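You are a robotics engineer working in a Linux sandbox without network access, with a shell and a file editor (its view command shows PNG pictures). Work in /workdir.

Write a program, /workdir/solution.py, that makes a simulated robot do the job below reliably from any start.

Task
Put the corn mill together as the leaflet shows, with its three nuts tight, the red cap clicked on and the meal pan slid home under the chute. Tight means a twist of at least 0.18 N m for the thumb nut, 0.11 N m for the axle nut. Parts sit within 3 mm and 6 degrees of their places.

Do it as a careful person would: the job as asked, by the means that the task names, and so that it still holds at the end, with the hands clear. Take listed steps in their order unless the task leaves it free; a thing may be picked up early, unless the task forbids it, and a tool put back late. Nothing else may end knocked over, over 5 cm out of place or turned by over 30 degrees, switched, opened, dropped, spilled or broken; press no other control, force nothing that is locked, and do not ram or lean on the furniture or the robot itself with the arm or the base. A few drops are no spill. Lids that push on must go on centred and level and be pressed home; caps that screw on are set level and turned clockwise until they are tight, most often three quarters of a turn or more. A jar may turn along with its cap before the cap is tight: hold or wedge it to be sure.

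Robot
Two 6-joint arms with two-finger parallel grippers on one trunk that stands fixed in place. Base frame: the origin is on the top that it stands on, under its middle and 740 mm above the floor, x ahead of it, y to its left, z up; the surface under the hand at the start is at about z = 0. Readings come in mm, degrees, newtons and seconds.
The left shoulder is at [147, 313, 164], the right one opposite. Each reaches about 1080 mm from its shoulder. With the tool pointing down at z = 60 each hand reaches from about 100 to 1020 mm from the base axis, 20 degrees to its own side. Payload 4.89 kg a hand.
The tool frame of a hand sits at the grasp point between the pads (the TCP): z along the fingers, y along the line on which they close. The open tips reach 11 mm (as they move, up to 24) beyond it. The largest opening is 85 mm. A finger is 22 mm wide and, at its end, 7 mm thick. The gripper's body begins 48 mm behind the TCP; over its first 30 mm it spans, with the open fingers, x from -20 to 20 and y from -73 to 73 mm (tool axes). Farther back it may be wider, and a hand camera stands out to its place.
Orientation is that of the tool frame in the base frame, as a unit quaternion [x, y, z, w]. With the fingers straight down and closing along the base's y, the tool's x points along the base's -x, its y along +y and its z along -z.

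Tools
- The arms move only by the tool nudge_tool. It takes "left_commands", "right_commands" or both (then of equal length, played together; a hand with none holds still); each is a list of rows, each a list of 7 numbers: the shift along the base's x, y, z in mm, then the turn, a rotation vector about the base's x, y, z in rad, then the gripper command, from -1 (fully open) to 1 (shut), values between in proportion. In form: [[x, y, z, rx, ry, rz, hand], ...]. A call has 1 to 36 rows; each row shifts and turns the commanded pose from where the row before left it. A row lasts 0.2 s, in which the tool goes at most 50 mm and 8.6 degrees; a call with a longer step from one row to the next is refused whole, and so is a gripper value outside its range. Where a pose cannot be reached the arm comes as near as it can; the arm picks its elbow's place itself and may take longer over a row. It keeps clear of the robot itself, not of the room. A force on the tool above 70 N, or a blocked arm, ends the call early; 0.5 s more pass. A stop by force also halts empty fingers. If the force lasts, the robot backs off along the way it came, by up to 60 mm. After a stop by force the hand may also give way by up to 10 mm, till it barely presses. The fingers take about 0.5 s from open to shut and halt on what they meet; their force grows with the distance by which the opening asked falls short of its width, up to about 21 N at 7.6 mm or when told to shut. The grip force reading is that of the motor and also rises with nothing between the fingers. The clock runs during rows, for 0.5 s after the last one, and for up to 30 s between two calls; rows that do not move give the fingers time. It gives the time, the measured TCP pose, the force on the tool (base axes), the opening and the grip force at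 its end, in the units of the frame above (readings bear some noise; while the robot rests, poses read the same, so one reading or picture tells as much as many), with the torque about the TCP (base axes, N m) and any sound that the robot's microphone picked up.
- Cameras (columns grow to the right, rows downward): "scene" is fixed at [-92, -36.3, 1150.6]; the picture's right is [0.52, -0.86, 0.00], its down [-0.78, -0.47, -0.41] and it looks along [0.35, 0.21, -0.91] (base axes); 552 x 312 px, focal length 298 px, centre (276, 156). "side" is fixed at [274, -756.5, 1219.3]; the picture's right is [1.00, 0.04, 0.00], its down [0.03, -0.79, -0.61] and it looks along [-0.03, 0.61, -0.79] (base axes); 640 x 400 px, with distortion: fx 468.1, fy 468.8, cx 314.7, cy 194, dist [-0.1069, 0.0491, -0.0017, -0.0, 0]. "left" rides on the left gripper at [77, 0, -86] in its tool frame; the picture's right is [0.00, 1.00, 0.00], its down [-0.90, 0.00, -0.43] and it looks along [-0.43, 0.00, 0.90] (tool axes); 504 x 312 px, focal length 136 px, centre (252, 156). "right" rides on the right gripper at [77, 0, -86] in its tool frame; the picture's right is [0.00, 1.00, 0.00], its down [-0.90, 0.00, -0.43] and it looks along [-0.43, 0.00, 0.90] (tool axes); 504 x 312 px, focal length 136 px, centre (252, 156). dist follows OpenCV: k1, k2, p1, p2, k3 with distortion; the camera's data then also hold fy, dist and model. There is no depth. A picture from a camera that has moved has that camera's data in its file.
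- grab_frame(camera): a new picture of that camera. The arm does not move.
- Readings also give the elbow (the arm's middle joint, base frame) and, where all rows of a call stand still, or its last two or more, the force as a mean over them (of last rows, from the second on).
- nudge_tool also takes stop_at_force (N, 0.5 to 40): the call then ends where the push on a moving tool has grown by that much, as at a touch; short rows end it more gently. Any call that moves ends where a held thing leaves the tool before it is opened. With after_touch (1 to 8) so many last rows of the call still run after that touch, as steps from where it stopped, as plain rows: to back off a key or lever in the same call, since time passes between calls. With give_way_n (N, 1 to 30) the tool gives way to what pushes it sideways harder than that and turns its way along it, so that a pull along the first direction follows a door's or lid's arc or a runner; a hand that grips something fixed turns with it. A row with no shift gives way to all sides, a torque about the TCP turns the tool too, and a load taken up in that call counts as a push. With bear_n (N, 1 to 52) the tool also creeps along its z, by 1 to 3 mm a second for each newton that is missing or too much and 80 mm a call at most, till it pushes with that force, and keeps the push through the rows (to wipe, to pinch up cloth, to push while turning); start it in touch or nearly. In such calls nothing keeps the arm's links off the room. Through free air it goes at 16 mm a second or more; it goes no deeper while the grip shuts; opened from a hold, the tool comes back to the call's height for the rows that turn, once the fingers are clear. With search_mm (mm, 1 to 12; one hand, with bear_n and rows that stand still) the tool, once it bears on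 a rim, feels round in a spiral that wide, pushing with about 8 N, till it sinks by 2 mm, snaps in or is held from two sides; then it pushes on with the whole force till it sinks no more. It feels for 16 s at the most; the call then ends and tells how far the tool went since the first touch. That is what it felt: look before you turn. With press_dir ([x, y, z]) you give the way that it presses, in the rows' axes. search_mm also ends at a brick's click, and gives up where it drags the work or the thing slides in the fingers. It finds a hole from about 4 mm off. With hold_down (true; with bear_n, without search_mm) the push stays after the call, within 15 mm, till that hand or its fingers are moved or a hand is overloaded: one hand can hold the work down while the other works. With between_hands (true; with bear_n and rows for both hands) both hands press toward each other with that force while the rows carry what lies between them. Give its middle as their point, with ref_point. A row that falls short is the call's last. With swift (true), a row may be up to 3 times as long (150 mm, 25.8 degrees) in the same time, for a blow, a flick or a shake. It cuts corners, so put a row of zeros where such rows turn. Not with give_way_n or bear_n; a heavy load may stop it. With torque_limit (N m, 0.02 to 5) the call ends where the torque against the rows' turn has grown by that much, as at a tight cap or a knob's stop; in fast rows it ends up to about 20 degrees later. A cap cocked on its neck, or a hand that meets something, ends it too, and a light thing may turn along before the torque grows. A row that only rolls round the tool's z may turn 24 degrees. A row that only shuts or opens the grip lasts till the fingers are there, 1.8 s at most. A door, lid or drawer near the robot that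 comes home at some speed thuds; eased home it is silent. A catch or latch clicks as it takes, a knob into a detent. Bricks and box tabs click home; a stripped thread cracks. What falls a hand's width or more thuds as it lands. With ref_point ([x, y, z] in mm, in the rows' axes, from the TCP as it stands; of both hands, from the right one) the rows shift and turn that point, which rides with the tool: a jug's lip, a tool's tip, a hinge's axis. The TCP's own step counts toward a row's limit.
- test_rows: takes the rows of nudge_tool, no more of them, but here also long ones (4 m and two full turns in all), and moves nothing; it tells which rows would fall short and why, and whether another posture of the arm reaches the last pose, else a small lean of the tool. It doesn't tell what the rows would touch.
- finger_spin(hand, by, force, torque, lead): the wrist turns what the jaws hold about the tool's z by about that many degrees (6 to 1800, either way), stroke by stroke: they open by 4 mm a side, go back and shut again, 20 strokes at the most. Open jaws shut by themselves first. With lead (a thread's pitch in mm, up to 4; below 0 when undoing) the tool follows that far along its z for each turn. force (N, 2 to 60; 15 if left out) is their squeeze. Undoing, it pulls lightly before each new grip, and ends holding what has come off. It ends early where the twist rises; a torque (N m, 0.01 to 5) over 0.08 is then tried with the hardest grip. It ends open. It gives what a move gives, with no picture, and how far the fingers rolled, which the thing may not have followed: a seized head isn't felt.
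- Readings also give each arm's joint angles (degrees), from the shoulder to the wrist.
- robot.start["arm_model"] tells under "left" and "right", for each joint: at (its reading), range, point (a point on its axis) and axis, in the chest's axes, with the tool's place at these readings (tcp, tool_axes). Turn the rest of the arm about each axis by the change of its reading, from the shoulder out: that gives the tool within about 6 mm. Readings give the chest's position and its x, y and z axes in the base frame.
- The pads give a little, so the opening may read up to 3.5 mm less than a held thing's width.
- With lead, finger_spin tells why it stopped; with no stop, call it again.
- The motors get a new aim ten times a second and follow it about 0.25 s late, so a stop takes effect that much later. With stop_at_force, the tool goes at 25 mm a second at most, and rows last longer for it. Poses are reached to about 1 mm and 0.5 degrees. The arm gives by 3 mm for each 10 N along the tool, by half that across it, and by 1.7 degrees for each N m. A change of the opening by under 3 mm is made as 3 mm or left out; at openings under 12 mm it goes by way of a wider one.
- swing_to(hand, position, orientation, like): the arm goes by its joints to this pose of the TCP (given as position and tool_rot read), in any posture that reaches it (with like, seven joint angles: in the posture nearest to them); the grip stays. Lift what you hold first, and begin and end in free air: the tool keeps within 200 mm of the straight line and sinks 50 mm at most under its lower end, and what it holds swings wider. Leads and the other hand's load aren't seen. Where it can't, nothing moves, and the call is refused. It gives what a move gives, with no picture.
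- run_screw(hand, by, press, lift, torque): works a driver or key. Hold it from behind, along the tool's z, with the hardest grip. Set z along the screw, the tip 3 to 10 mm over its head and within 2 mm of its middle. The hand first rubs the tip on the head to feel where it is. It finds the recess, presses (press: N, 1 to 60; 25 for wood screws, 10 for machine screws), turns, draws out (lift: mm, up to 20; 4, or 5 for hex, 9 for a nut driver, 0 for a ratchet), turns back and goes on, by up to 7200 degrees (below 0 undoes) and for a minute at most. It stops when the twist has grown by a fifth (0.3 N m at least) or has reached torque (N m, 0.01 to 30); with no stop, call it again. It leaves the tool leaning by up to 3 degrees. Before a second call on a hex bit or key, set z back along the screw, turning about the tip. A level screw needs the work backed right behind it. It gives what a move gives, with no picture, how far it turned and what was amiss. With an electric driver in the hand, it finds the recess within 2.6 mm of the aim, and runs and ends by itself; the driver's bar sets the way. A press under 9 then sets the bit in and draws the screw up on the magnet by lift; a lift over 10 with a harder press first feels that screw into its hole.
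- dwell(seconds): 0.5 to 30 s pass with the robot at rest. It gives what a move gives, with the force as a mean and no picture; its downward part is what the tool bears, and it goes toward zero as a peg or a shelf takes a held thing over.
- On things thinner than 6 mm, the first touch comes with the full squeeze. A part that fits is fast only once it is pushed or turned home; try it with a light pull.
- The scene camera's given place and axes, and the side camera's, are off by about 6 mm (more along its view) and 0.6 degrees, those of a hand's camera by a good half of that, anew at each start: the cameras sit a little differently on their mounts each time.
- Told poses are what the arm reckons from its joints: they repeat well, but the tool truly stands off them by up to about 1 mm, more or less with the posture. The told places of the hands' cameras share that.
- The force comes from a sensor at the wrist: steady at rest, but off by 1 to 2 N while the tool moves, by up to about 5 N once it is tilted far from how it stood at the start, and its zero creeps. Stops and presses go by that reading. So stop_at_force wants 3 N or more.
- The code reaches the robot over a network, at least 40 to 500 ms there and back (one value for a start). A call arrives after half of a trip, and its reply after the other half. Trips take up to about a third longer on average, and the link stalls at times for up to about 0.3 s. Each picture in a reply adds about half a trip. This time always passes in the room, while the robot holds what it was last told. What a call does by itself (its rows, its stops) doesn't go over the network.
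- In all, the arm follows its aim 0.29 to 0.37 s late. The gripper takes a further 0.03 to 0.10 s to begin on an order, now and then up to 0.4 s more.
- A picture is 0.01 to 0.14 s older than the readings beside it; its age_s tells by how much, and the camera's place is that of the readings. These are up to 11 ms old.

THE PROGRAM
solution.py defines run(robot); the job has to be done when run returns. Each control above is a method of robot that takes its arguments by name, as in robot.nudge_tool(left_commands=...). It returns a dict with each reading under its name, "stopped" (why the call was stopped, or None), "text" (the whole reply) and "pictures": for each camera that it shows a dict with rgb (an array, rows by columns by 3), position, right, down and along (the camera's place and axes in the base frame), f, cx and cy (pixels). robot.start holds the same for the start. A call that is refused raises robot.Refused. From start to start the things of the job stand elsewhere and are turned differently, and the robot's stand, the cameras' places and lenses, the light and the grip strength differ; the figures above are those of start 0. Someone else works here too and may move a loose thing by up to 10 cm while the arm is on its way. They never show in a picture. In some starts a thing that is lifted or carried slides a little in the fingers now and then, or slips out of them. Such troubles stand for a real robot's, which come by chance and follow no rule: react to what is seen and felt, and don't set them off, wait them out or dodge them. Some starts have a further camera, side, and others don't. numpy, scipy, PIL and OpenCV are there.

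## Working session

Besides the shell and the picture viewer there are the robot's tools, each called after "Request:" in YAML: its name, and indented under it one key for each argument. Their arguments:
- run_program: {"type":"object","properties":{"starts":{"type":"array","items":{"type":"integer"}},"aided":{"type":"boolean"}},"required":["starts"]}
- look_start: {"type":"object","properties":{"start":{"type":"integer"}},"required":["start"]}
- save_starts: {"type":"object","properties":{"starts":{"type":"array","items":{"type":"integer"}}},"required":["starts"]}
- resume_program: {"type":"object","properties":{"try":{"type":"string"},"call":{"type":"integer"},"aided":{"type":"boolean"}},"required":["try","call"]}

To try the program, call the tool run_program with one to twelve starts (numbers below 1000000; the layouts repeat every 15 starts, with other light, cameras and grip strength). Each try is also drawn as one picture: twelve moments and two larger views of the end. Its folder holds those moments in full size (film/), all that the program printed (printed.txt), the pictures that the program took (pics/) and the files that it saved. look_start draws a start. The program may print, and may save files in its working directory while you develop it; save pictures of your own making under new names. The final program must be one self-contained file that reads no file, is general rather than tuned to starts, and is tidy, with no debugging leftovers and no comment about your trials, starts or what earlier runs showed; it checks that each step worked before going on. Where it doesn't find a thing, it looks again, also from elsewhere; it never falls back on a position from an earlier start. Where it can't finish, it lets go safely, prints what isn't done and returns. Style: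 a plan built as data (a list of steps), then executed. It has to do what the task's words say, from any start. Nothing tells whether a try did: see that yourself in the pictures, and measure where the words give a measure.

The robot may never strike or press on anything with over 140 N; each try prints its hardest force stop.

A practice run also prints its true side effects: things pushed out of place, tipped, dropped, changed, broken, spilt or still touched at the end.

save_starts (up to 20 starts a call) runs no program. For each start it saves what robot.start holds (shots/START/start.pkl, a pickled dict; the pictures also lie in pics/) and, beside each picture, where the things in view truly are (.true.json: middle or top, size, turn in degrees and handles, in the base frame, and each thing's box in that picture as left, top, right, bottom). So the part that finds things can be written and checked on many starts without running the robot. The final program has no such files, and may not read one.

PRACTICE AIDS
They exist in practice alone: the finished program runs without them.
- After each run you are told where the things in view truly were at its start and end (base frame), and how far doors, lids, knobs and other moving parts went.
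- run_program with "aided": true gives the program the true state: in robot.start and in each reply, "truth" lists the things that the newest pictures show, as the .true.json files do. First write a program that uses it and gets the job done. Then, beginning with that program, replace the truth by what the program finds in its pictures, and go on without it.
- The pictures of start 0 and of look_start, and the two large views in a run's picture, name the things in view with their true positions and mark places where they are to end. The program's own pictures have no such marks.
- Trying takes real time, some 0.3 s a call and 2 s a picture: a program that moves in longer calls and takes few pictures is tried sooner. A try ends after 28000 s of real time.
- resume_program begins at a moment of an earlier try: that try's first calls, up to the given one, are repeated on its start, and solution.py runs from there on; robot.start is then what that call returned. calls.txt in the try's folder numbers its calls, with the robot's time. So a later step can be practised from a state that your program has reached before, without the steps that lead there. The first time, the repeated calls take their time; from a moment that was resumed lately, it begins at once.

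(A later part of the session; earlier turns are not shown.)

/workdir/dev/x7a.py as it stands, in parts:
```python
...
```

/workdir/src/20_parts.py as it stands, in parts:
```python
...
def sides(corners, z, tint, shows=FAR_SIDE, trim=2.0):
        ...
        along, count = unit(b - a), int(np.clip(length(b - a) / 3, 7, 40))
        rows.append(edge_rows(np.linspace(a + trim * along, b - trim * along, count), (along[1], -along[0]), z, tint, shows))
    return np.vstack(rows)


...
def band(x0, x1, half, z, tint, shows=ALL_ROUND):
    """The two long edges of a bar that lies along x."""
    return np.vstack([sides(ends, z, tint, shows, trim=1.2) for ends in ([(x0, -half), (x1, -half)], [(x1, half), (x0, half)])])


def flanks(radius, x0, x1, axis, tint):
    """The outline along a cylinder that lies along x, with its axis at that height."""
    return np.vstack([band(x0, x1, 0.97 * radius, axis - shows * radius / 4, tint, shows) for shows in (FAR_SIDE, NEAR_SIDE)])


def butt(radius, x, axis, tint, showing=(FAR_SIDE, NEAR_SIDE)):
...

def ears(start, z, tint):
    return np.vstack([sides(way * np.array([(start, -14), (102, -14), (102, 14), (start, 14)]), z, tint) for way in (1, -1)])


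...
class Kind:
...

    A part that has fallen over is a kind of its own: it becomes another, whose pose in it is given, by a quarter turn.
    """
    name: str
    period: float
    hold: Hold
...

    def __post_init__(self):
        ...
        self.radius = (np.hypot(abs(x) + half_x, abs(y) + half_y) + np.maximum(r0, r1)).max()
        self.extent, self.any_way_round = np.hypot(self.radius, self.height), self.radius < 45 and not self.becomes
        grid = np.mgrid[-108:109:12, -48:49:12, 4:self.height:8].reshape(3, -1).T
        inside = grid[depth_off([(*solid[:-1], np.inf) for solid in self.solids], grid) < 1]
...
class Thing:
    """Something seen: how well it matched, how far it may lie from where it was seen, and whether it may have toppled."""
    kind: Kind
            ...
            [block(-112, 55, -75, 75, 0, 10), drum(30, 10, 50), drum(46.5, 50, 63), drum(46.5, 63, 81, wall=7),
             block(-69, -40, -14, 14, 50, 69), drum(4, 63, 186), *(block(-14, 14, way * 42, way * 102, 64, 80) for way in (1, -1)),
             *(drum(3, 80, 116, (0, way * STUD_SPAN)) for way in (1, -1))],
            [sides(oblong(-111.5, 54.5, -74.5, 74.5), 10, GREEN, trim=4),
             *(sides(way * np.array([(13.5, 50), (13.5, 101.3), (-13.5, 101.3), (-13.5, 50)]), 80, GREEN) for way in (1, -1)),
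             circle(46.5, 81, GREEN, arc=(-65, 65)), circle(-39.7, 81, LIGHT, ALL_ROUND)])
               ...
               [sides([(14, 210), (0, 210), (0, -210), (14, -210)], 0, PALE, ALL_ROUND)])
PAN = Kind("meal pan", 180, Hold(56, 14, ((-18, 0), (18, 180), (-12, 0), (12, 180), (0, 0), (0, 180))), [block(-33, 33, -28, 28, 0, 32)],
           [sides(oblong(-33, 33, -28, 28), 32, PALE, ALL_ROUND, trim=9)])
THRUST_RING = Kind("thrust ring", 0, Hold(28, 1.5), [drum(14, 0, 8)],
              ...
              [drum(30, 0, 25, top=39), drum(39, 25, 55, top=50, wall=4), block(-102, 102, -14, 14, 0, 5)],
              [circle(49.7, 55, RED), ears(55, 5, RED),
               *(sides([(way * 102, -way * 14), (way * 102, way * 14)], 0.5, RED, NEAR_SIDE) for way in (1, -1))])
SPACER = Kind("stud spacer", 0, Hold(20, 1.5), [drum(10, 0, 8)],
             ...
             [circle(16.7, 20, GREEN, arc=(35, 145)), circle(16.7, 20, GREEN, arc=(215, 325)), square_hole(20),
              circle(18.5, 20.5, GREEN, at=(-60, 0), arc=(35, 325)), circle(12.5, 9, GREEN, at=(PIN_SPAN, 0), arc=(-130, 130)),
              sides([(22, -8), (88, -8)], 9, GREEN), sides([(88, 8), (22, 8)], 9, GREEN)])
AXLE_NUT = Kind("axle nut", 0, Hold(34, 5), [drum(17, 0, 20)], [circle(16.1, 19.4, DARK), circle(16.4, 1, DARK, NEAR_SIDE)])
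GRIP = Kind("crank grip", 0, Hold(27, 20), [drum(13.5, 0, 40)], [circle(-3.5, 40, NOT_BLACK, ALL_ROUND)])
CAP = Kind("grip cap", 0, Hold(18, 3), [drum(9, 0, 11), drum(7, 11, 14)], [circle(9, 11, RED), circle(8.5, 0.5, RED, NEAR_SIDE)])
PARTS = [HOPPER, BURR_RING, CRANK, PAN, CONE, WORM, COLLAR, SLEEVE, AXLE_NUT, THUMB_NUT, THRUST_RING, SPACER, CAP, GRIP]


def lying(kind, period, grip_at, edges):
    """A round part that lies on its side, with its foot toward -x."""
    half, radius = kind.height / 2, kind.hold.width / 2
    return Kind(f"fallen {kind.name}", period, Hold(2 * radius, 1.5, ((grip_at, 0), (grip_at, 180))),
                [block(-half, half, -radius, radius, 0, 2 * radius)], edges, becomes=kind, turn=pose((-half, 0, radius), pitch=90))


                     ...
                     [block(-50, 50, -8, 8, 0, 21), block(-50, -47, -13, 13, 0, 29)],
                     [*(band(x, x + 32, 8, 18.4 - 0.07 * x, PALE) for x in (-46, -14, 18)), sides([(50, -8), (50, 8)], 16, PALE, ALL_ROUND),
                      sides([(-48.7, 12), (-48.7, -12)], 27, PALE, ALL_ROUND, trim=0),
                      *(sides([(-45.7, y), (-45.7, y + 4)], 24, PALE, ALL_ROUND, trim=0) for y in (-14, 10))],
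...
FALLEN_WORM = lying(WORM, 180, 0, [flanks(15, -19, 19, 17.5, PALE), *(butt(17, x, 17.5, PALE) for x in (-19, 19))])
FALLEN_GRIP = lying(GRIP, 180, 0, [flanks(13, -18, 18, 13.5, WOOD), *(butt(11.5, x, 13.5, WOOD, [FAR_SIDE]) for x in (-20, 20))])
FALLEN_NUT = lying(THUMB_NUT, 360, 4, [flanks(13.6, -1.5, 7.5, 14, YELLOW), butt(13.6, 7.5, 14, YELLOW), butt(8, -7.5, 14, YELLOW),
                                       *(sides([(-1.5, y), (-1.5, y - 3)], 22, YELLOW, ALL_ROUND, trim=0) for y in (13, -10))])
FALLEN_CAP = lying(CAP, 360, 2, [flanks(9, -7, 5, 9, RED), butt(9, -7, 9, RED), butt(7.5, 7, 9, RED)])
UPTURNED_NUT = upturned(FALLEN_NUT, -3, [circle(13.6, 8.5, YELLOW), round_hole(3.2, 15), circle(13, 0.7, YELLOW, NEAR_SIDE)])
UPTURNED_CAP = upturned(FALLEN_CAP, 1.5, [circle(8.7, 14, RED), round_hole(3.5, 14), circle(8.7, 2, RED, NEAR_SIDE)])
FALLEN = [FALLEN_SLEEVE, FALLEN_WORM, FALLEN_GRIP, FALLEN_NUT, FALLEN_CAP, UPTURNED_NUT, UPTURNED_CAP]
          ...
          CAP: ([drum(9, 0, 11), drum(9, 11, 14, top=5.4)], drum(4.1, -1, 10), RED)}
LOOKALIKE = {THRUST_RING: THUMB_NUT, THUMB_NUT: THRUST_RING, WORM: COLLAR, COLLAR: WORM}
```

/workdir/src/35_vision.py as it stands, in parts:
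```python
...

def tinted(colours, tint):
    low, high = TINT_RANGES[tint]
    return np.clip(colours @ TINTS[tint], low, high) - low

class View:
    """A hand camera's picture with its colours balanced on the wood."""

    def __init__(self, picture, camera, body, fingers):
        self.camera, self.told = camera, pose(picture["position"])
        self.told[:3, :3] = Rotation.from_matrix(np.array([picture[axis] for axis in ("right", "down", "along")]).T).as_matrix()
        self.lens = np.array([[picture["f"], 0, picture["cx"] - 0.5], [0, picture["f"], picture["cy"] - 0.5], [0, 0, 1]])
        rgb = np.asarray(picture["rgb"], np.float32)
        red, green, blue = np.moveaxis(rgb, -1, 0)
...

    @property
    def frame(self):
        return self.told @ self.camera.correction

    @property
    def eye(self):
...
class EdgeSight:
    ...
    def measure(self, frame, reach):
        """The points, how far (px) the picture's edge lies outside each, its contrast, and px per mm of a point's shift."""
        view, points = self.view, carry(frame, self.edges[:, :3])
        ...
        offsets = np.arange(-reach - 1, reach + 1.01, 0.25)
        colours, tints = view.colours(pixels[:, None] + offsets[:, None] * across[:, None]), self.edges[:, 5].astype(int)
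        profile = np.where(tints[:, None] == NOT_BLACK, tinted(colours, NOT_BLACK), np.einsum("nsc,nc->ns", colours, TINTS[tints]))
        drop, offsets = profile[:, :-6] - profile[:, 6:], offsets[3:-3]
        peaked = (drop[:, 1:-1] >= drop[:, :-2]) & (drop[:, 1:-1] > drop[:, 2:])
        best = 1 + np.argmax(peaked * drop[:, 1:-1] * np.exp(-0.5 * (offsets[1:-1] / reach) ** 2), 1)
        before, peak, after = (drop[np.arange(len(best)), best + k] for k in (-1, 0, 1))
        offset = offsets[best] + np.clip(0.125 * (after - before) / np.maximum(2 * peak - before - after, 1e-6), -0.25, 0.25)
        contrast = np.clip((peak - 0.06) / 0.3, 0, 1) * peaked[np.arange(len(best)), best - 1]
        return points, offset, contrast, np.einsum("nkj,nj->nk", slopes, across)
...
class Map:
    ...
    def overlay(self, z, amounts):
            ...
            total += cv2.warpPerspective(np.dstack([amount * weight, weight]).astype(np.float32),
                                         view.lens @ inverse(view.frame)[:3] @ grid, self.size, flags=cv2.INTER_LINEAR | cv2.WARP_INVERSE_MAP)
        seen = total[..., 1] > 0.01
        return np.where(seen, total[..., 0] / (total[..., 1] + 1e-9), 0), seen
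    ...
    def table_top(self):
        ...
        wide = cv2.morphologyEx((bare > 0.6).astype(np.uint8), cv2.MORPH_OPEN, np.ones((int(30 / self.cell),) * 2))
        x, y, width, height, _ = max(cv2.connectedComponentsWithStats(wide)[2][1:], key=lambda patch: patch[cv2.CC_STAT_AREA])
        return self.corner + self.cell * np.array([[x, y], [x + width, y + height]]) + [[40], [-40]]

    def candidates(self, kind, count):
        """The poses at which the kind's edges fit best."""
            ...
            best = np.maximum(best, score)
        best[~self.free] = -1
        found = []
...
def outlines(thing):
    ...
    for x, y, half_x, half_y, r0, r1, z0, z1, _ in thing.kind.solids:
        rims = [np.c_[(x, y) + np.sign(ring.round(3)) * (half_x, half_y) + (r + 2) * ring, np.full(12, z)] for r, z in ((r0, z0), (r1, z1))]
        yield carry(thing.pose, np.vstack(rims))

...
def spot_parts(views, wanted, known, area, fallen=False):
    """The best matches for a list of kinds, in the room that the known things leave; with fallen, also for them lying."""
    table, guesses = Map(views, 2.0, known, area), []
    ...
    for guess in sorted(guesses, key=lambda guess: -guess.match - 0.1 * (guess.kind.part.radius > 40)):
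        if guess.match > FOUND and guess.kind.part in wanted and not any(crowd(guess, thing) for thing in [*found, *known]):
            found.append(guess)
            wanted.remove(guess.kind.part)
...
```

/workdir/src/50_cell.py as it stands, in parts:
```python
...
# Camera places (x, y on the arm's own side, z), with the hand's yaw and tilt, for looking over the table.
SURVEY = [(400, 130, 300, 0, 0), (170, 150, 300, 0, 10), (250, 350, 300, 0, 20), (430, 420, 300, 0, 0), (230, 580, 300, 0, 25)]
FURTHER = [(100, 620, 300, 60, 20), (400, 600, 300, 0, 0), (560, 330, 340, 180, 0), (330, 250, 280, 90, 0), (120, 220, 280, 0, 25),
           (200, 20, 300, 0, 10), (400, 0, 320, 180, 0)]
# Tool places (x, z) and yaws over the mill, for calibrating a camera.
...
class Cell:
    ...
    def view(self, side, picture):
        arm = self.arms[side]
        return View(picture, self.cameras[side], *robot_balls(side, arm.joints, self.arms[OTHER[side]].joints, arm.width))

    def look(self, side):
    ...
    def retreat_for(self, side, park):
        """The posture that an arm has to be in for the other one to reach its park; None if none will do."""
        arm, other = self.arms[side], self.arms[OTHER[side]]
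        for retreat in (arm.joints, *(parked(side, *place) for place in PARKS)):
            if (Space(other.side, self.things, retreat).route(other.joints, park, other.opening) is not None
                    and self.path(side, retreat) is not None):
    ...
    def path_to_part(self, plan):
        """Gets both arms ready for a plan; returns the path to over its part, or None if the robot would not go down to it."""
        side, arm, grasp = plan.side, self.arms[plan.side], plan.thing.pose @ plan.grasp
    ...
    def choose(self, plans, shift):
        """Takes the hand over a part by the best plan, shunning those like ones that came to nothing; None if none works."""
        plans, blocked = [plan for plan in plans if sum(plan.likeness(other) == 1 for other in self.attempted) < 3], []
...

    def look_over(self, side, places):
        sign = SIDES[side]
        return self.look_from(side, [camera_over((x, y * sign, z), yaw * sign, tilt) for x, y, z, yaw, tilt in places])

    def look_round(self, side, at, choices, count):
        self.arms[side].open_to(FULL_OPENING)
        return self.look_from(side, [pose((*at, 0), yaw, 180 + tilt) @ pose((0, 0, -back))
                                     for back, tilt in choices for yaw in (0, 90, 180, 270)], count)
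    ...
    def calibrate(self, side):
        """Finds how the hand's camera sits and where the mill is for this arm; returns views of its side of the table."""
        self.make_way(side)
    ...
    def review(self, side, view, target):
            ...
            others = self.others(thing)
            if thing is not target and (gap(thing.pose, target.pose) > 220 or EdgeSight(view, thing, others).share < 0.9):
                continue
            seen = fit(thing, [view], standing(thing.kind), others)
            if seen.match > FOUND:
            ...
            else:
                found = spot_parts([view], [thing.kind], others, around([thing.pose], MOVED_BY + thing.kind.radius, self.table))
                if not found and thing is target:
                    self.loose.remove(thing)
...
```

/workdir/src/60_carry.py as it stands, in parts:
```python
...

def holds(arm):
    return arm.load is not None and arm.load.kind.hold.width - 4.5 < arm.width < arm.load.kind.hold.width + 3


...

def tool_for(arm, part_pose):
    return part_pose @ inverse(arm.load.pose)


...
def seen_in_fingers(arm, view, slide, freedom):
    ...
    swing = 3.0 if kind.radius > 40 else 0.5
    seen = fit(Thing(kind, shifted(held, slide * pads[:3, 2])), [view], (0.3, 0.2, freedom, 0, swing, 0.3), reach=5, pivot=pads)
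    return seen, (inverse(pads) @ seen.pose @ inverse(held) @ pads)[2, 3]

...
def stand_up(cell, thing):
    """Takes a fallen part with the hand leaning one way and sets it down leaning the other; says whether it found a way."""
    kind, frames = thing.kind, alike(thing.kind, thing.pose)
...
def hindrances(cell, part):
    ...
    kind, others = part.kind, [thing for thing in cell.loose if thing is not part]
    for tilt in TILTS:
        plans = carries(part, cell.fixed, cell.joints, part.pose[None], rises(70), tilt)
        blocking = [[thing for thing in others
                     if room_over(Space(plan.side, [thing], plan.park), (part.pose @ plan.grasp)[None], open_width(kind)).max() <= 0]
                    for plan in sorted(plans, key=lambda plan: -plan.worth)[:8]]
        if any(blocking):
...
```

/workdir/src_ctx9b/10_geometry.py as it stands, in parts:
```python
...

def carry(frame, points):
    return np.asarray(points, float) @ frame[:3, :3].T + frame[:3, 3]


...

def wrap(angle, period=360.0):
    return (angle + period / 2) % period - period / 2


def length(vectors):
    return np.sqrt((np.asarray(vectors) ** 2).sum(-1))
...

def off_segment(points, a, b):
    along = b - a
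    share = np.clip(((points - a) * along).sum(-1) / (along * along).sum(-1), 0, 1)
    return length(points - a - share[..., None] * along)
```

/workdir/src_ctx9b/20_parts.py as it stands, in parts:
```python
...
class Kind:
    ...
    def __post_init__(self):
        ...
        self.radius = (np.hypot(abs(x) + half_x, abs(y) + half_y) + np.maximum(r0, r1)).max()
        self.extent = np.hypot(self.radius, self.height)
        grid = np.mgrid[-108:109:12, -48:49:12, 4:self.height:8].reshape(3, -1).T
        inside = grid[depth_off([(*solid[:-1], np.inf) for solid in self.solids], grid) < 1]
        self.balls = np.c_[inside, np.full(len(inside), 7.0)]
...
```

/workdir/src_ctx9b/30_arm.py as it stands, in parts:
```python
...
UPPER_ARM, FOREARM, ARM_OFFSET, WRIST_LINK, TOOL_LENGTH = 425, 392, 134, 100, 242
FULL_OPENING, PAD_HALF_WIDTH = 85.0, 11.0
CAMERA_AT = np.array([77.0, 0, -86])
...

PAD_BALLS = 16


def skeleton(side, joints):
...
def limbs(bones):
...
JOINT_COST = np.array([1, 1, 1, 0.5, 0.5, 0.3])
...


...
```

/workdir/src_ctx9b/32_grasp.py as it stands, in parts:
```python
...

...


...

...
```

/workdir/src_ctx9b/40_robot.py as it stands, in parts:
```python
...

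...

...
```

```bash
cd /workdir && rm -rf src_ctx10a && cp -r src src_ctx10a && cat > tidy1.py <<'E'
from ed import sub
# ---- 10
sub('10','''def wrap(angle, period=360.0):
    return (angle + period / 2) % period - period / 2


''','')
sub('10','''def carry(frame, points):
''','''def carry(frame, points):
    """Points given in a frame, as they lie outside it."""
''')
sub('10','''def off_segment(points, a, b):
''','''def off_segment(points, a, b):
    """The distance of points from the straight stretch between a and b."""
''')
# ---- 20
sub('20','''        rows.append(edge_rows(np.linspace(a + trim * along, b - trim * along, count), (along[1], -along[0]), z, tint, shows))
''','''        points = np.linspace(a + trim * along, b - trim * along, count)
        rows.append(edge_rows(points, (along[1], -along[0]), z, tint, shows))
''')
sub('20','''    return np.vstack([sides(ends, z, tint, shows, trim=1.2) for ends in ([(x0, -half), (x1, -half)], [(x1, half), (x0, half)])])
''','''    corners = oblong(x0, x1, -half, half)
    return np.vstack([sides(ends, z, tint, shows, trim=1.2) for ends in (corners[:2], corners[2:4])])
''')
sub('20','''    return np.vstack([band(x0, x1, 0.97 * radius, axis - shows * radius / 4, tint, shows) for shows in (FAR_SIDE, NEAR_SIDE)])
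''','''    return np.vstack([band(x0, x1, 0.97 * radius, axis - shows * radius / 4, tint, shows)
                      for shows in (FAR_SIDE, NEAR_SIDE)])
''')
sub('20','''def ears(start, z, tint):
    return np.vstack([sides(way * np.array([(start, -14), (102, -14), (102, 14), (start, 14)]), z, tint) for way in (1, -1)])
''','''def both_ways(corners, z, tint, shows=FAR_SIDE):
    """Straight edges, and the same ones half a turn round."""
    return np.vstack([sides(way * np.array(corners), z, tint, shows) for way in (1, -1)])


def ears(start, z, tint):
    """The two ears by which a part sits on the studs."""
    return both_ways(oblong(start, 102, -14, 14)[:4], z, tint)
''')
sub('20','''"""Something seen: how well it matched, how far it may lie from where it was seen, and whether it may have toppled."""''',
'''"""Something seen: how well it matched, how far off its pose may be, and whether it may have toppled."""''')
sub('20','''             block(-69, -40, -14, 14, 50, 69), drum(4, 63, 186), *(block(-14, 14, way * 42, way * 102, 64, 80) for way in (1, -1)),
''','''             block(-69, -40, -14, 14, 50, 69), drum(4, 63, 186),
             *(block(-14, 14, way * 42, way * 102, 64, 80) for way in (1, -1)),
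''')
sub('20','''*(sides(way * np.array([(13.5, 50), (13.5, 101.3), (-13.5, 101.3), (-13.5, 50)]), 80, GREEN) for way in (1, -1)),''',
'''both_ways([(13.5, 50), (13.5, 101.3), (-13.5, 101.3), (-13.5, 50)], 80, GREEN),''')
sub('20','''(0, 0), (0, 180))), [block(-33, 33, -28, 28, 0, 32)],
           [sides''','''(0, 0), (0, 180))),
           [block(-33, 33, -28, 28, 0, 32)], [sides''')
sub('20','''              [circle(49.7, 55, RED), ears(55, 5, RED),
               *(sides([(way * 102, -way * 14), (way * 102, way * 14)], 0.5, RED, NEAR_SIDE) for way in (1, -1))])''',
'''              [circle(49.7, 55, RED), ears(55, 5, RED), both_ways([(102, -14), (102, 14)], 0.5, RED, NEAR_SIDE)])''')
sub('20','''arc=(35, 325)), circle(12.5''','''arc=(35, 325)),
              circle(12.5''')
sub('20','''[drum(17, 0, 20)], [circle(16.1''','''[drum(17, 0, 20)],
                [circle(16.1''')
sub('20','''drum(7, 11, 14)], [circle(9''','''drum(7, 11, 14)],
           [circle(9''')
sub('20','''2 * radius)], edges, becomes=kind, turn''','''2 * radius)], edges,
                becomes=kind, turn''')
sub('20','''(-46, -14, 18)), sides([(50, -8)''','''(-46, -14, 18)),
                      sides([(50, -8)''')
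sub('20','''FALLEN_GRIP = lying(GRIP, 180, 0, [flanks''','''FALLEN_GRIP = lying(GRIP, 180, 0,
                    [flanks''')
sub('20','''FALLEN_NUT = lying(THUMB_NUT, 360, 4, [flanks(13.6, -1.5, 7.5, 14, YELLOW), butt(13.6, 7.5, 14, YELLOW), butt(8, -7.5, 14, YELLOW),
                                       *(''','''FALLEN_NUT = lying(THUMB_NUT, 360, 4,
                   [flanks(13.6, -1.5, 7.5, 14, YELLOW), butt(13.6, 7.5, 14, YELLOW), butt(8, -7.5, 14, YELLOW),
                    *(''')
sub('20','''upturned(FALLEN_NUT, -3, [circle''','''upturned(FALLEN_NUT, -3,
                        [circle''')
sub('20','''        self.extent, self.any_way_round = np.hypot(self.radius, self.height), self.radius < 45 and not self.becomes
''','''        self.extent = np.hypot(self.radius, self.height)
        self.any_way_round = self.radius < 45 and not self.becomes
''')
sub('20','''PARTS = [HOPPER, BURR_RING, CRANK, PAN, CONE, WORM, COLLAR, SLEEVE, AXLE_NUT, THUMB_NUT, THRUST_RING, SPACER, CAP, GRIP]
''','''PARTS = [HOPPER, BURR_RING, CRANK, PAN, CONE, WORM, COLLAR, SLEEVE, AXLE_NUT, THUMB_NUT, THRUST_RING, SPACER, CAP, GRIP]
LOOKALIKE = {THRUST_RING: THUMB_NUT, THUMB_NUT: THRUST_RING, WORM: COLLAR, COLLAR: WORM}


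# ---------------------------------------------------------------- parts that have fallen over
''')
sub('20','''RED)}
LOOKALIKE = {THRUST_RING: THUMB_NUT, THUMB_NUT: THRUST_RING, WORM: COLLAR, COLLAR: WORM}
''','''RED)}
''')
sub('20','''fallen over


def lying''','''fallen over

def lying''')
# ---- 30
sub('30','''shoulder, 69), (shoulder, shoulder + 60 * bones["upper"], 66),
             (shoulder,''','''shoulder, 69),
             (shoulder, shoulder + 60 * bones["upper"], 66), (shoulder,''')
sub('30','''- STAND_MARGIN, depth_off''','''- STAND_MARGIN,
                 depth_off''')
sub('30','''                stops += [joints_for(self.side, raised(tool, rise))[0], joints_for(self.side, tool @ pose((0, 0, -rise)))[0]]
''','''                stops.extend(joints_for(self.side, [raised(tool, rise), tool @ pose((0, 0, -rise))]))
''')
sub('30','''        chains.sort(key=lambda chain: sum(length((stops[i] - stops[j]) * JOINT_COST) + 5 for i, j in zip(chain, chain[1:])))
''','''        chains.sort(key=lambda chain: sum(effort(stops[i], stops[j]) + 5 for i, j in zip(chain, chain[1:])))
''')
sub('30','''TRAVEL_HEIGHT = 150.0

''','''TRAVEL_HEIGHT = 150.0


def effort(start, end):
    """How much an arm has to move between two postures."""
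    return length((end - start) * JOINT_COST)

''')
sub('30','''"""What of the robot may stand in one hand camera's picture, as balls: its body and arms, then that hand's fingers."""''',
'''"""What of the robot may show in a hand camera's picture, as balls: its body and arms, then that hand's fingers."""''')
sub('30','''    return np.vstack([*balls, balls_along(inner + outer[:2])[0]]), balls_at(bones["tool"], fingers[fingers[:, 2] > -90])[0]
''','''    balls.append(balls_along(inner + outer[:2])[0])
    return np.vstack(balls), balls_at(bones["tool"], fingers[fingers[:, 2] > -90])[0]
''')
sub('30','''FULL_OPENING, PAD_HALF_WIDTH = 85.0, 11.0''','''FULL_OPENING, PAD_HALF_WIDTH, PAD_BALLS = 85.0, 11.0, 16''')
sub('30','''PAD_BALLS = 16


''','')
# ---- 32
sub('32','''"""Tool poses in a part's frame; a hand that leans by tilt, about the line on which it closes, grips near the middle."""''',
'''"""Tool poses in a part's frame; a hand that leans by tilt, about its closing line, grips near the middle."""''')
sub('32','''    overhang = min((PAD_HALF_WIDTH + (4 if tilt and kind.height <= 20 else 0)) * np.cos(slope), min(kind.height / 3, 5) / max(np.tan(slope), 1e-6))
''','''    overhang = min((PAD_HALF_WIDTH + (4 if tilt and kind.height <= 20 else 0)) * np.cos(slope),
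                   min(kind.height / 3, 5) / max(np.tan(slope), 1e-6))
''')
sub('32','''"""The room for leaving tool poses of one lean straight up (first row) and backward along the tool's axis (second row)."""''',
'''"""The room for leaving tool poses of one lean straight up (first row) and along the tool's axis (second row)."""''')
sub('32','''    It lies straight over it, up to the height that clears every loose part, unless a leaning hand has more room along its axis.
''','''    It lies straight over it, up to the height that clears every loose part, unless a leaning hand has more room
    along its axis.
''')
sub('32','''def rises(top):
''','''def rises(top):
    """Shifts straight up, from none to top."""
''')
sub('32','''        effort = (length((start - joints[side]) * JOINT_COST) + length((end - start) * JOINT_COST)
                  + length((park - joints[OTHER[side]]) * JOINT_COST) + 10 * np.maximum(start[:, 1] - 35, 0))
        worth = np.minimum(at_part, 10) + np.minimum(at_goal, 10) / 2 - effort / 100
''','''        cost = (effort(joints[side], start) + effort(start, end) + effort(joints[OTHER[side]], park)
                + 10 * np.maximum(start[:, 1] - 35, 0))
        worth = np.minimum(at_part, 10) + np.minimum(at_goal, 10) / 2 - cost / 100
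''')
# ---- 35
sub('35','''        self.told[:3, :3] = Rotation.from_matrix(np.array([picture[axis] for axis in ("right", "down", "along")]).T).as_matrix()
        self.lens = np.array([[picture["f"], 0, picture["cx"] - 0.5], [0, picture["f"], picture["cy"] - 0.5], [0, 0, 1]])
''','''        axes, focus = np.array([picture[axis] for axis in ("right", "down", "along")]), picture["f"]
        self.told[:3, :3] = Rotation.from_matrix(axes.T).as_matrix()
        self.lens = np.array([[focus, 0, picture["cx"] - 0.5], [0, focus, picture["cy"] - 0.5], [0, 0, 1]])
''')
sub('35','''"""A hand camera's picture with its colours balanced on the wood."""''','''"""A hand camera's picture with its colours balanced on the wood, and how far it sees past the robot itself."""''')
sub('35','''"""The points, how far (px) the picture's edge lies outside each, its contrast, and px per mm of a point's shift."""''',
'''"""The points, how far (px) the picture's edge lies outside each, its contrast, and px per mm of their shift."""''')
sub('35','''        colours, tints = view.colours(pixels[:, None] + offsets[:, None] * across[:, None]), self.edges[:, 5].astype(int)
        profile = np.where(tints[:, None] == NOT_BLACK, tinted(colours, NOT_BLACK), np.einsum("nsc,nc->ns", colours, TINTS[tints]))
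''','''        colours, tints = view.colours(pixels[:, None] + offsets[:, None] * across[:, None]), self.edges[:, 5]
        profile = np.where(tints[:, None] == NOT_BLACK, tinted(colours, NOT_BLACK),
                           np.einsum("nsc,nc->ns", colours, TINTS[tints.astype(int)]))
''')
sub('35','''        offset = offsets[best] + np.clip(0.125 * (after - before) / np.maximum(2 * peak - before - after, 1e-6), -0.25, 0.25)
''','''        bend = np.maximum(2 * peak - before - after, 1e-6)
        offset = offsets[best] + np.clip(0.125 * (after - before) / bend, -0.25, 0.25)
''')
sub('35','''[:3] @ grid, self.size, flags=cv2''','''[:3] @ grid, self.size,
                                         flags=cv2''')
sub('35','''        x, y, width, height, _ = max(cv2.connectedComponentsWithStats(wide)[2][1:], key=lambda patch: patch[cv2.CC_STAT_AREA])
''','''        patches = cv2.connectedComponentsWithStats(wide)[2][1:]
        x, y, width, height, _ = max(patches, key=lambda patch: patch[cv2.CC_STAT_AREA])
''')
a=open('src/35_vision.py').read(); i=a.index('    def candidates(self'); j=a.index('        best[~self.free]')
a=a[:i]+'''    def contrast(self, edges, yaw, inset):
        """For each place, how much more of their tint lies inside than outside edges of one height and tint."""
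        z, tint = edges[0, 2], int(edges[0, 5])
        amount, seen = self.layer(z, tint)
        half, score = int((length(edges[:, :2]).max() + inset) / self.cell) + 2, 0
        for way, unseen in ((1, 0), (-1, tinted(np.ones(3), tint) + 0.3)):
            points = (edges[:, :2] - way * inset * edges[:, 3:5]) @ pose(yaw=yaw)[:2, :2].T
            columns, rows = np.round(points / self.cell).astype(int).T + half
            kernel = np.zeros((2 * half + 1,) * 2, np.float32)
            np.add.at(kernel, (rows, columns), way / len(edges))
            score += cv2.filter2D(amount + np.float32(unseen) * ~seen, -1, kernel, borderType=cv2.BORDER_REPLICATE)
        return score

    def candidates(self, kind, count):
        """The poses at which the kind's edges fit best; a small thing has to show all of them."""
        edges = kind.edges[kind.edges[:, 6] != NEAR_SIDE]
        groups = [edges[(edges[:, 2] == z) & (edges[:, 5] == tint)] for z, tint in np.unique(edges[:, [2, 5]], axis=0)]
        shares = np.array([len(group) / len(edges) for group in groups], np.float32)[:, None, None]
        span = length(edges[:, :2]).max()
        inset = np.clip(span / 25, 2.6, 6)
        best, best_yaw = np.full(self.size[::-1], -1.0), np.zeros(self.size[::-1])
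        for yaw in np.arange(0, kind.period or 1, min(np.degrees(1.6 * inset / span), 15)):
            scores = np.array([self.contrast(group, yaw, inset) for group in groups])
            score = (np.clip(scores, 0, 1) ** shares).prod(0) if span < 60 else (scores * shares).sum(0)
            best_yaw[score > best] = yaw
            best = np.maximum(best, score)
'''+a[j:]
open('src/35_vision.py','w').write(a)
sub('35','''        rims = [np.c_[(x, y) + np.sign(ring.round(3)) * (half_x, half_y) + (r + 2) * ring, np.full(12, z)] for r, z in ((r0, z0), (r1, z1))]
''','''        corners = (x, y) + np.sign(ring.round(3)) * (half_x, half_y)
        rims = [np.c_[corners + (radius + 2) * ring, np.full(12, z)] for radius, z in ((r0, z0), (r1, z1))]
''')
sub('35','''"""The best matches for a list of kinds, in the room that the known things leave; with fallen, also for them lying."""''',
'''"""The best matches for a list of kinds, in the room that the known things leave; with fallen, any way up."""''')
sub('35','''        if guess.match > FOUND and guess.kind.part in wanted and not any(crowd(guess, thing) for thing in [*found, *known]):
''','''        if guess.match > FOUND and guess.kind.part in wanted and not any(crowd(guess, near) for near in found + known):
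''')
sub('35','''def tinted(colours, tint):
''','''def tinted(colours, tint):
    """How much of a tint the colours have."""
''')
# ---- 40
sub('40','''    @property
    def force(self):
        return np.array(self.readings[f"{self.side}_contact_force"], float)

''','')
sub('40','''        return "fall short" not in self.call("test_rows", **{f"{self.side}_commands": self.commands(self.aim, poses)})["text"]
''','''        reply = self.call("test_rows", **{f"{self.side}_commands": self.commands(self.aim, poses)})
        return "fall short" not in reply["text"]
''')
sub('40','''    def commands(self, start, poses):
''','''    def commands(self, start, poses):
        """The rows that lead from start through the poses."""
''')
# ---- 50
sub('50','''(430, 420, 300, 0, 0), (230''','''(430, 420, 300, 0, 0),
          (230''')
sub('50','''(330, 250, 280, 90, 0), (120, 220, 280, 0, 25),
           (200''','''(330, 250, 280, 90, 0),
           (120, 220, 280, 0, 25), (200''')
sub('50','''        arm = self.arms[side]
        return View(picture, self.cameras[side], *robot_balls(side, arm.joints, self.arms[OTHER[side]].joints, arm.width))
''','''        arm, other = self.arms[side], self.arms[OTHER[side]]
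        return View(picture, self.cameras[side], *robot_balls(side, arm.joints, other.joints, arm.width))
''')
sub('50','''"""Gets both arms ready for a plan; returns the path to over its part, or None if the robot would not go down to it."""''',
'''"""Gets both arms ready for a plan; returns the path to over its part, or None if the robot can't reach it."""''')
sub('50','''"""Takes the hand over a part by the best plan, shunning those like ones that came to nothing; None if none works."""''',
'''"""Takes the hand over a part by the best plan that is unlike those that came to nothing; None if none works."""''')
sub('50','''"""Finds how the hand's camera sits and where the mill is for this arm; returns views of its side of the table."""''',
'''"""Finds how the hand's camera sits and where the mill is for this arm; returns the views that it took."""''')
sub('50','''            if thing is not target and (gap(thing.pose, target.pose) > 220 or EdgeSight(view, thing, others).share < 0.9):
                continue
''','''            in_sight = gap(thing.pose, target.pose) < 220 and EdgeSight(view, thing, others).share >= 0.9
            if thing is not target and not in_sight:
                continue
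''')
sub('50','''                found = spot_parts([view], [thing.kind], others, around([thing.pose], MOVED_BY + thing.kind.radius, self.table))
''','''                area = around([thing.pose], MOVED_BY + thing.kind.radius, self.table)
                found = spot_parts([view], [thing.kind], others, area)
''')
sub('50','''    def look_over(self, side, places):
''','''    def look_over(self, side, places):
        """Views from camera places on the arm's own side."""
''')
sub('50','''    def look_round(self, side, at, choices, count):
''','''    def look_round(self, side, at, choices, count):
        """Views of a place on the table, from all sides and at the first distances and leans that can be reached."""
''')
# ---- 60
sub('60','''    seen = fit(Thing(kind, shifted(held, slide * pads[:3, 2])), [view], (0.3, 0.2, freedom, 0, swing, 0.3), reach=5, pivot=pads)
''','''    guess = Thing(kind, shifted(held, slide * pads[:3, 2]))
    seen = fit(guess, [view], (0.3, 0.2, freedom, 0, swing, 0.3), reach=5, pivot=pads)
''')
sub('60','''"""Takes a fallen part with the hand leaning one way and sets it down leaning the other; says whether it found a way."""''',
'''"""Takes a fallen part with the hand leaning one way and sets it down leaning the other; says whether it could."""''')
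sub('60','''    for tilt in TILTS:
        plans = carries(part, cell.fixed, cell.joints, part.pose[None], rises(70), tilt)
        blocking = [[thing for thing in others
                     if room_over(Space(plan.side, [thing], plan.park), (part.pose @ plan.grasp)[None], open_width(kind)).max() <= 0]
                    for plan in''','''
    def blocks(thing, plan):
        space = Space(plan.side, [thing], plan.park)
        return room_over(space, (part.pose @ plan.grasp)[None], open_width(kind)).max() <= 0

    for tilt in TILTS:
        plans = carries(part, cell.fixed, cell.joints, part.pose[None], rises(70), tilt)
        blocking = [[thing for thing in others if blocks(thing, plan)]
                    for plan in''')
sub('60','''def holds(arm):
''','''def holds(arm):
    """Whether the fingers stand as wide as the part that they should be holding."""
''')
sub('60','''def tool_for(arm, part_pose):
''','''def tool_for(arm, part_pose):
    """The tool pose that puts the held part in a pose."""
''')
# ---- 70
sub('70','''"""Opens the fingers round the nut, winds the wrist back and grips again; returns the twist that reads with no load."""''',
'''"""Opens the fingers round the nut, winds the wrist back and grips again; returns the twist read with no load."""''')
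sub('70','''"""Turns on by small steps, never back, till the nut bears its twist with some to spare; returns the most that it bore."""''',
'''"""Turns on by small steps till the nut bears its twist with some to spare; returns the most that it bore."""''')
sub('70','''"""Shuts the fingers on the crank's grip for a moment, which points the crank straight ahead; returns the pose over the cap."""''',
'''"""Points the crank straight ahead by shutting the fingers on its grip; returns the hand's pose over the cap."""''')
sub('70','''    effort = length((joints_for(side, overs) - arm.joints) * JOINT_COST)
    over = overs[np.argmin(np.where(room_along(cell.space(side), raised(overs, -32), rises(50), arm.opening) > 0, effort, np.inf))]
''','''    room = room_along(cell.space(side), raised(overs, -32), rises(50), arm.opening)
    over = overs[np.argmin(np.where(room > 0, effort(arm.joints, joints_for(side, overs)), np.inf))]
''')
sub('70','''    effort = length((joints_for(side, shifted(tools, start)) - arm.joints) * JOINT_COST)
    for best in np.argsort(np.nan_to_num(effort / 50''','''    cost = effort(arm.joints, joints_for(side, shifted(tools, start)))
    for best in np.argsort(np.nan_to_num(cost / 50''')
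# ---- 80
sub('80','''        plan = cell.choose([plan for part in parts if part.kind is step.kind for plan in plans_for(part, cell.things)], shifts[-1])
''','''        plans = [plan for part in parts if part.kind is step.kind for plan in plans_for(part, cell.things)]
        plan = cell.choose(plans, shifts[-1])
''')
E
python tidy1.py; python lint.py; grep -n '.\{121,\}' src/*.py | sed 's/^src\///; s/_[a-z]*\.py//'; cat dev/rec.py; cat mk2.sh; wc -l mock.py
```

```text
dups []
unused ['run']
unused methods []
unused attrs set()
undefined step top
undefined y top
import pickle, time
np.set_printoptions(suppress=True,precision=2,linewidth=170)
KINDS={k.name:k for k in PARTS+[LEAFLET]}
def true_pose(t):
    P=pose((*t['centre'][:2],t['foot_top_z'][0]),t['yaw'])
    return {'meal pan':P@pose(yaw=90),'mill crank':P@pose((-16.5,0,0)),'leaflet':P@pose(yaw=90)@pose((-96.5,0,0))}.get(t['name'],P)
class Rec:
    """records pictures with readings"""
    def __init__(s,robot):
        s.r=robot; s.start=robot.start; s.Refused=robot.Refused; s.n=0; s.calls=0; s.sound=''; s.rd={k:v for k,v in robot.start.items() if k!='pictures'}; s.tag=''; s.truth=robot.start.get('truth',[])
        for h in SIDES:
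            if h in robot.start.get('pictures',{}): s.dump(h,robot.start['pictures'][h],'start')
    def dump(s,h,p,tag):
        pickle.dump(dict(side=h,picture=p,rd={k:v for k,v in s.rd.items() if k not in('text','truth','arm_model')},truth=s.truth,tag=tag),open(f'v{s.n:03d}.pkl','wb')); s.n+=1
    def grab_frame(s,camera):
        r=s.r.grab_frame(camera=camera); s.calls+=1; s.truth=r.get('truth',[]); s.dump(camera,r['pictures'][camera],s.tag); return r
    def __getattr__(s,name):
        def f(**k):
            r=getattr(s.r,name)(**k); s.calls+=1; s.sound=' '.join(l for l in r['text'].split('\n') if 'sound' in l or 'heard' in l or 'click' in l or 'thud' in l or 'crack' in l); s.sound and say('    SOUND',s.sound,[k for k in r if 'sound' in k or 'heard' in k]); s.rd.update({k:v for k,v in r.items() if k!='pictures'}); s.truth=r.get('truth',s.truth); return r
        return f
export OMP_NUM_THREADS=1 OPENBLAS_NUM_THREADS=1
(timeout 570 python mock.py "range(0,15,2)" $1 > m0.txt 2>&1 & timeout 570 python mock.py "range(1,15,2)" $1 > m1.txt 2>&1; wait); cat m0.txt m1.txt | sort -n | cut -c1-${2:-420}
95 mock.py
```

```bash
cd /workdir && python - <<'E'
extra='''def wrap(angle, period=360.0): return (angle + period / 2) % period - period / 2
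Arm.force=property(lambda s:np.array(s.readings[f"{s.side}_contact_force"], float))
'''
s=open('dev/rec.py').read(); open('dev/rec.py','w').write(s.replace('KINDS=',extra+'KINDS=',1))
s=open('w1.py').read(); open('w1.py','w').write(s.replace('def loadv',extra+'def loadv',1))
E
cat > eq.py <<'E'
import glob,numpy as np
exec(open('w12.py').read().split("if __name__")[0])
O={}; exec(''.join(open(f).read() for f in sorted(glob.glob('/workdir/src_ctx10a/*.py'))),O)
for a,b in zip([MILL,LEAFLET]+PARTS+FALLEN,[O['MILL'],O['LEAFLET']]+O['PARTS']+O['FALLEN']):
    assert a.name==b.name and np.allclose(a.edges,b.edges) and np.allclose(a.balls,b.balls),a.name
d=sorted(glob.glob('runs/033*'))[1]; cams,mill=cams_for(d); V=loadv(d,cams,2,24)
M=Map(V,2.,[mill]); N=O['Map'](V,2.,[mill])
for a,b in zip([MILL,LEAFLET]+PARTS+FALLEN,[O['MILL'],O['LEAFLET']]+O['PARTS']+O['FALLEN']):
    x,y=M.candidates(a,2),N.candidates(b,2); print(a.name[:8],max(abs(p.pose-q.pose).max()+abs(p.match-q.match) for p,q in zip(x,y)).round(4),end='; ')
E
python eq.py; sed -n 1,95p mock.py | cut -c1-220
```

```text
mill 0.0; leaflet 0.0; corn hop 0.0; burr rin 0.0; mill cra 0.0; meal pan 0.0; cone bur 0.0; feed wor 0.0; spacing  0.0; square d 0.0; axle nut 0.0; thumb nu 0.0; thrust r 0.0; stud spa 0.0; grip cap 0.0; crank gr 0.0; fallen s 0.0; fallen f 0.0; fallen c 0.0; fallen t 0.0; fallen g 0.0; upturned 0.0; upturned 0.0; """kinematic mock: planning and paths only.  python mock.py layouts [seed]"""
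import glob,pickle,sys,time,json
exec(''.join(open(f).read() for f in sorted(glob.glob('/workdir/src/*.py'))))
from lay import all_truth
np.set_printoptions(suppress=True,precision=1,linewidth=160)
KINDS={k.name:k for k in PARTS}
def true_pose(t):
    P=pose((*t['centre'][:2],0),t['yaw'])
    return {'meal pan':P@pose(yaw=90),'mill crank':P@pose((-16.5,0,0))}.get(t['name'],P)
class Fake:
    class Refused(Exception): pass
    def __init__(s,start):
        s.start={k:v for k,v in start.items() if k!='pictures'}; s.rd=dict(s.start); s.t=0; s.width=None; s.cmd={}
        for h in SIDES:
            P=pose(s.rd[h+'_position']); P[:3,:3]=Rotation.from_quat(s.rd[h+'_tool_rot']).as_matrix(); s.cmd[h]=P
    def bad(s,h,P,w):
        oj=np.array(s.rd[OTHER[h]+'_joint angles'])[[0,1,3,4,5,6]]
        if P[2,3]>260 or length(P[:2,3]-[60,420*np.sign(P[1,3])])>330: return not np.isfinite(joints_for(h,P)).all()
        sp=Space(h,[],oj); j=joints_for(h,P); return not np.isfinite(j).all() or sp.clearance(j,w)[0]<STRICT*np.sin(yaw_of(P)/20+LAY)*(P[2,3]>0)-(0 if STRICT else 4)
    def test_rows(s,**k):
        h='left' if 'left_commands' in k else 'right'; rows=np.array(k[h+'_commands']); P=s.cmd[h]; assert len(rows)<=36
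        if length(rows[:,:3]).sum()>4000 or length(rows[:,3:6]).sum()>4*np.pi: raise s.Refused('long')
        for r in rows:
            P=P.copy(); P[:3,3]+=r[:3]; P[:3,:3]=Rotation.from_rotvec(r[3:6]).as_matrix()@P[:3,:3]
            if P[2,3]>60 and s.bad(h,P,s.rd[h+'_gripper_width']): LOG.append('short'); return dict(text='would fall short')
        return dict(text='ok')
    def nudge_tool(s,**k):
        h='left' if 'left_commands' in k else 'right'; rows=np.array(k[h+'_commands']); P=s.cmd[h]; stopped=None
        assert len(rows)<=36
        if 'stop_at_force' in k and abs(rows[:,0].sum())>30 and abs(rows[:,2].sum())<3: rows=rows[:-3]; stopped='force'
        for r in rows:
            a=np.degrees(length(r[3:6])); roll=abs(unit(r[3:6])@P[:3,2])>.995
            if length(r[:3])>50 or a>(24 if roll else 8.6): raise s.Refused(f'row {r}')
            P=P.copy(); P[:3,3]+=r[:3]; P[:3,:3]=Rotation.from_rotvec(r[3:6]).as_matrix()@P[:3,:3]
            j=joints_for(h,P)[0]
            if not np.isfinite(j).all(): LOG.append(f'UNREACHABLE {h} {P[:3,3]}'); raise s.Refused('unreachable')
        s.cmd[h]=P; s.t+=.2*len(rows)+.8; w=(1-rows[-1,6])/2*85
        s.rd.update({h+'_position':P[:3,3].tolist(),h+'_tool_rot':Rotation.from_matrix(P[:3,:3]).as_quat().tolist(),h+'_joint angles':[j[0],j[1],0,*j[2:]],h+'_gripper_width':w if w>1 else s.width,'stopped':stopped})
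        return dict(s.rd)
MILLS=pickle.load(open('/workdir/mills.pkl','rb'))
def prepare(self):
    m,l=MILLS[LAY]; m=pose((*(m[:2,3]/10).round()*10,0)); self.mill=Thing(MILL,m,doubt=0); self.leaflet=Thing(LEAFLET,l,doubt=3); self.mill_for={h:m for h in SIDES}
    self.loose=[Thing(KINDS[t['name']],true_pose(t)) for t in all_truth(LAY) if t['name'] in KINDS]
    G['have']=[t.kind for t in self.loose]
    for k in PARTS:
        for _ in range(k.count-G['have'].count(k)): 
            t=Thing(k,pose((300,0,0))); self.table_points=[u.pose[:2,3] for u in self.things]; t.pose=free_spots(self,t)[0]; self.loose.append(t)
    self.table_points=[t.pose[:2,3] for t in self.things]; G['cell']=self
    for side in SIDES: self.make_way(side); self.look_over(side,SURVEY)
Cell.prepare=prepare; Cell.look=lambda self,side:None
def review(self,side,view,target):
    self.robot.width=target.kind.hold.width
    if RNG is not None and RNG.random()<PM and not getattr(target,'moved',0):
        target.moved=1; hull=cv2.convexHull(np.array(self.table_points,np.float32))
        for _ in range(50):
            a=RNG.uniform(0,6.28); P=shifted(target.pose,RNG.uniform(50,100)*np.array([np.cos(a),np.sin(a),0]))@pose(yaw=RNG.uniform(-25,25))
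            g=carry(P,target.kind.balls[:,:3])
            if cv2.pointPolygonTest(hull,tuple(P[:2,3]),True)>-40 and depth_off(FEET,g).min()>20 and all(depth_off(o.kind.solids,carry(inverse(o.pose),g)).min()>18 for o in self.others(target)): target.pose=P; return Fal
    return True
Cell.review=review
def fit(thing,*a,**k): return replace(thing,match=.9)
def tell_apart(*a): pass
def pin_offset(*a): return np.zeros(3)
def sink(arm,z,edges):
    low=G['step'].lowest; arm.move(at_height(arm.aim,max(z,low)+arm.aim[2,3]-foot_of(arm)),4.5); return z<low
def tighten(arm,step,slack): return .3
_f=Arm.follow
def follow(self,poses,**o):
    r=_f(self,poses,**o)
    if 'torque_limit' in o:
        G['n']=G.get('n',0)+1
        if G['n']%7==0: return 'torque'
    if 'torque_limit' in o:
        room=G['cell'].space(self.side).room_at(np.array(poses),self.width+8).min()
        if room<-3: LOG.append(f'stroke room {room:.0f} {G["step"].kind.name} {self.side}')
    return r
Arm.follow=follow
_co=carry_out
def carry_out(cell,step): G['step']=step; return _co(cell,step)
_stage=stage
def stage(cell,thing,*a):
    r=_stage(cell,thing,*a); LOG.append(f'stage {thing.kind.name} {r}'); return r
def cap_mock(cell,side,step):
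    seat=slip_on(cell,side,step); cell.robot.width=27; over=centre_crank(cell,side,step.seat[2]); cell.arms[side].align(over); withdraw(cell,side); return seat
for s in PLAN:
    if s.kind is CAP: s.skill=cap_mock
_p=print
def print(*a): LOG.append(' '.join(map(str,a)))
G={}; PM=.35; STRICT=float(__import__("os").environ.get("STRICT",0))
if __name__=='__main__':
    for LAY in eval(sys.argv[1]):
      for seed in (eval(sys.argv[2]) if len(sys.argv)>2 else [None]):
        RNG=None if seed is None else np.random.default_rng(seed*100+LAY); LOG=[]; G.clear(); t0=time.process_time()
        R=Fake(pickle.load(open(f'/workdir/shots/{LAY}/start.pkl','rb'))); run(R)
        _p(LAY,seed,len(G['have']),'sim %.0f cpu %.0f'%(R.t,time.process_time()-t0),[l for l in LOG if 'been moved' not in l],flush=True)
```

```bash
cd /workdir && sed -i "s/self.mill_for={h:m for h in SIDES}$/self.mill_for={h:m for h in SIDES}; self.table=IN_REACH/" mock.py && bash mk2.sh "" 200; echo 'DROPS=3; ROWS=[1,2,3,4]; ORDER=[CAP,THUMB_NUT,GRIP,SLEEVE]' > dev/x7a.py; python build.py dev/rec.py dev/log.py dev/x7.py dev/x7a.py
```

```text
0 None 15 sim 804 cpu 40 ['stage cone burr True', 'stage burr ring True', 'stage axle nut True', 'stage grip cap True']
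1 None 16 sim 738 cpu 33 ['stage feed worm True', 'stage spacing collar True', 'stage axle nut True']
2 None 16 sim 742 cpu 35 ['stage square drive sleeve True', 'stage cone burr True', 'stage thumb nut True']
3 None 16 sim 680 cpu 20 ['stage meal pan True']
4 None 16 sim 710 cpu 24 ['stage burr ring True', 'stage thumb nut True']
5 None 16 sim 644 cpu 21 []
6 None 16 sim 722 cpu 31 ['stage meal pan True', 'stage thumb nut True']
7 None 16 sim 728 cpu 33 ['stage stud spacer True', 'stage thumb nut True', 'stage grip cap True']
8 None 16 sim 662 cpu 17 []
9 None 16 sim 739 cpu 33 ['stage cone burr True', 'stage stud spacer True', 'stage grip cap True']
10 None 16 sim 673 cpu 27 ['stage stud spacer True']
11 None 16 sim 672 cpu 25 ['stage thumb nut True']
12 None 16 sim 713 cpu 32 ['stage meal pan True', 'stage crank grip True']
13 None 16 sim 666 cpu 19 []
14 None 16 sim 642 cpu 19 []
2188 lines
```

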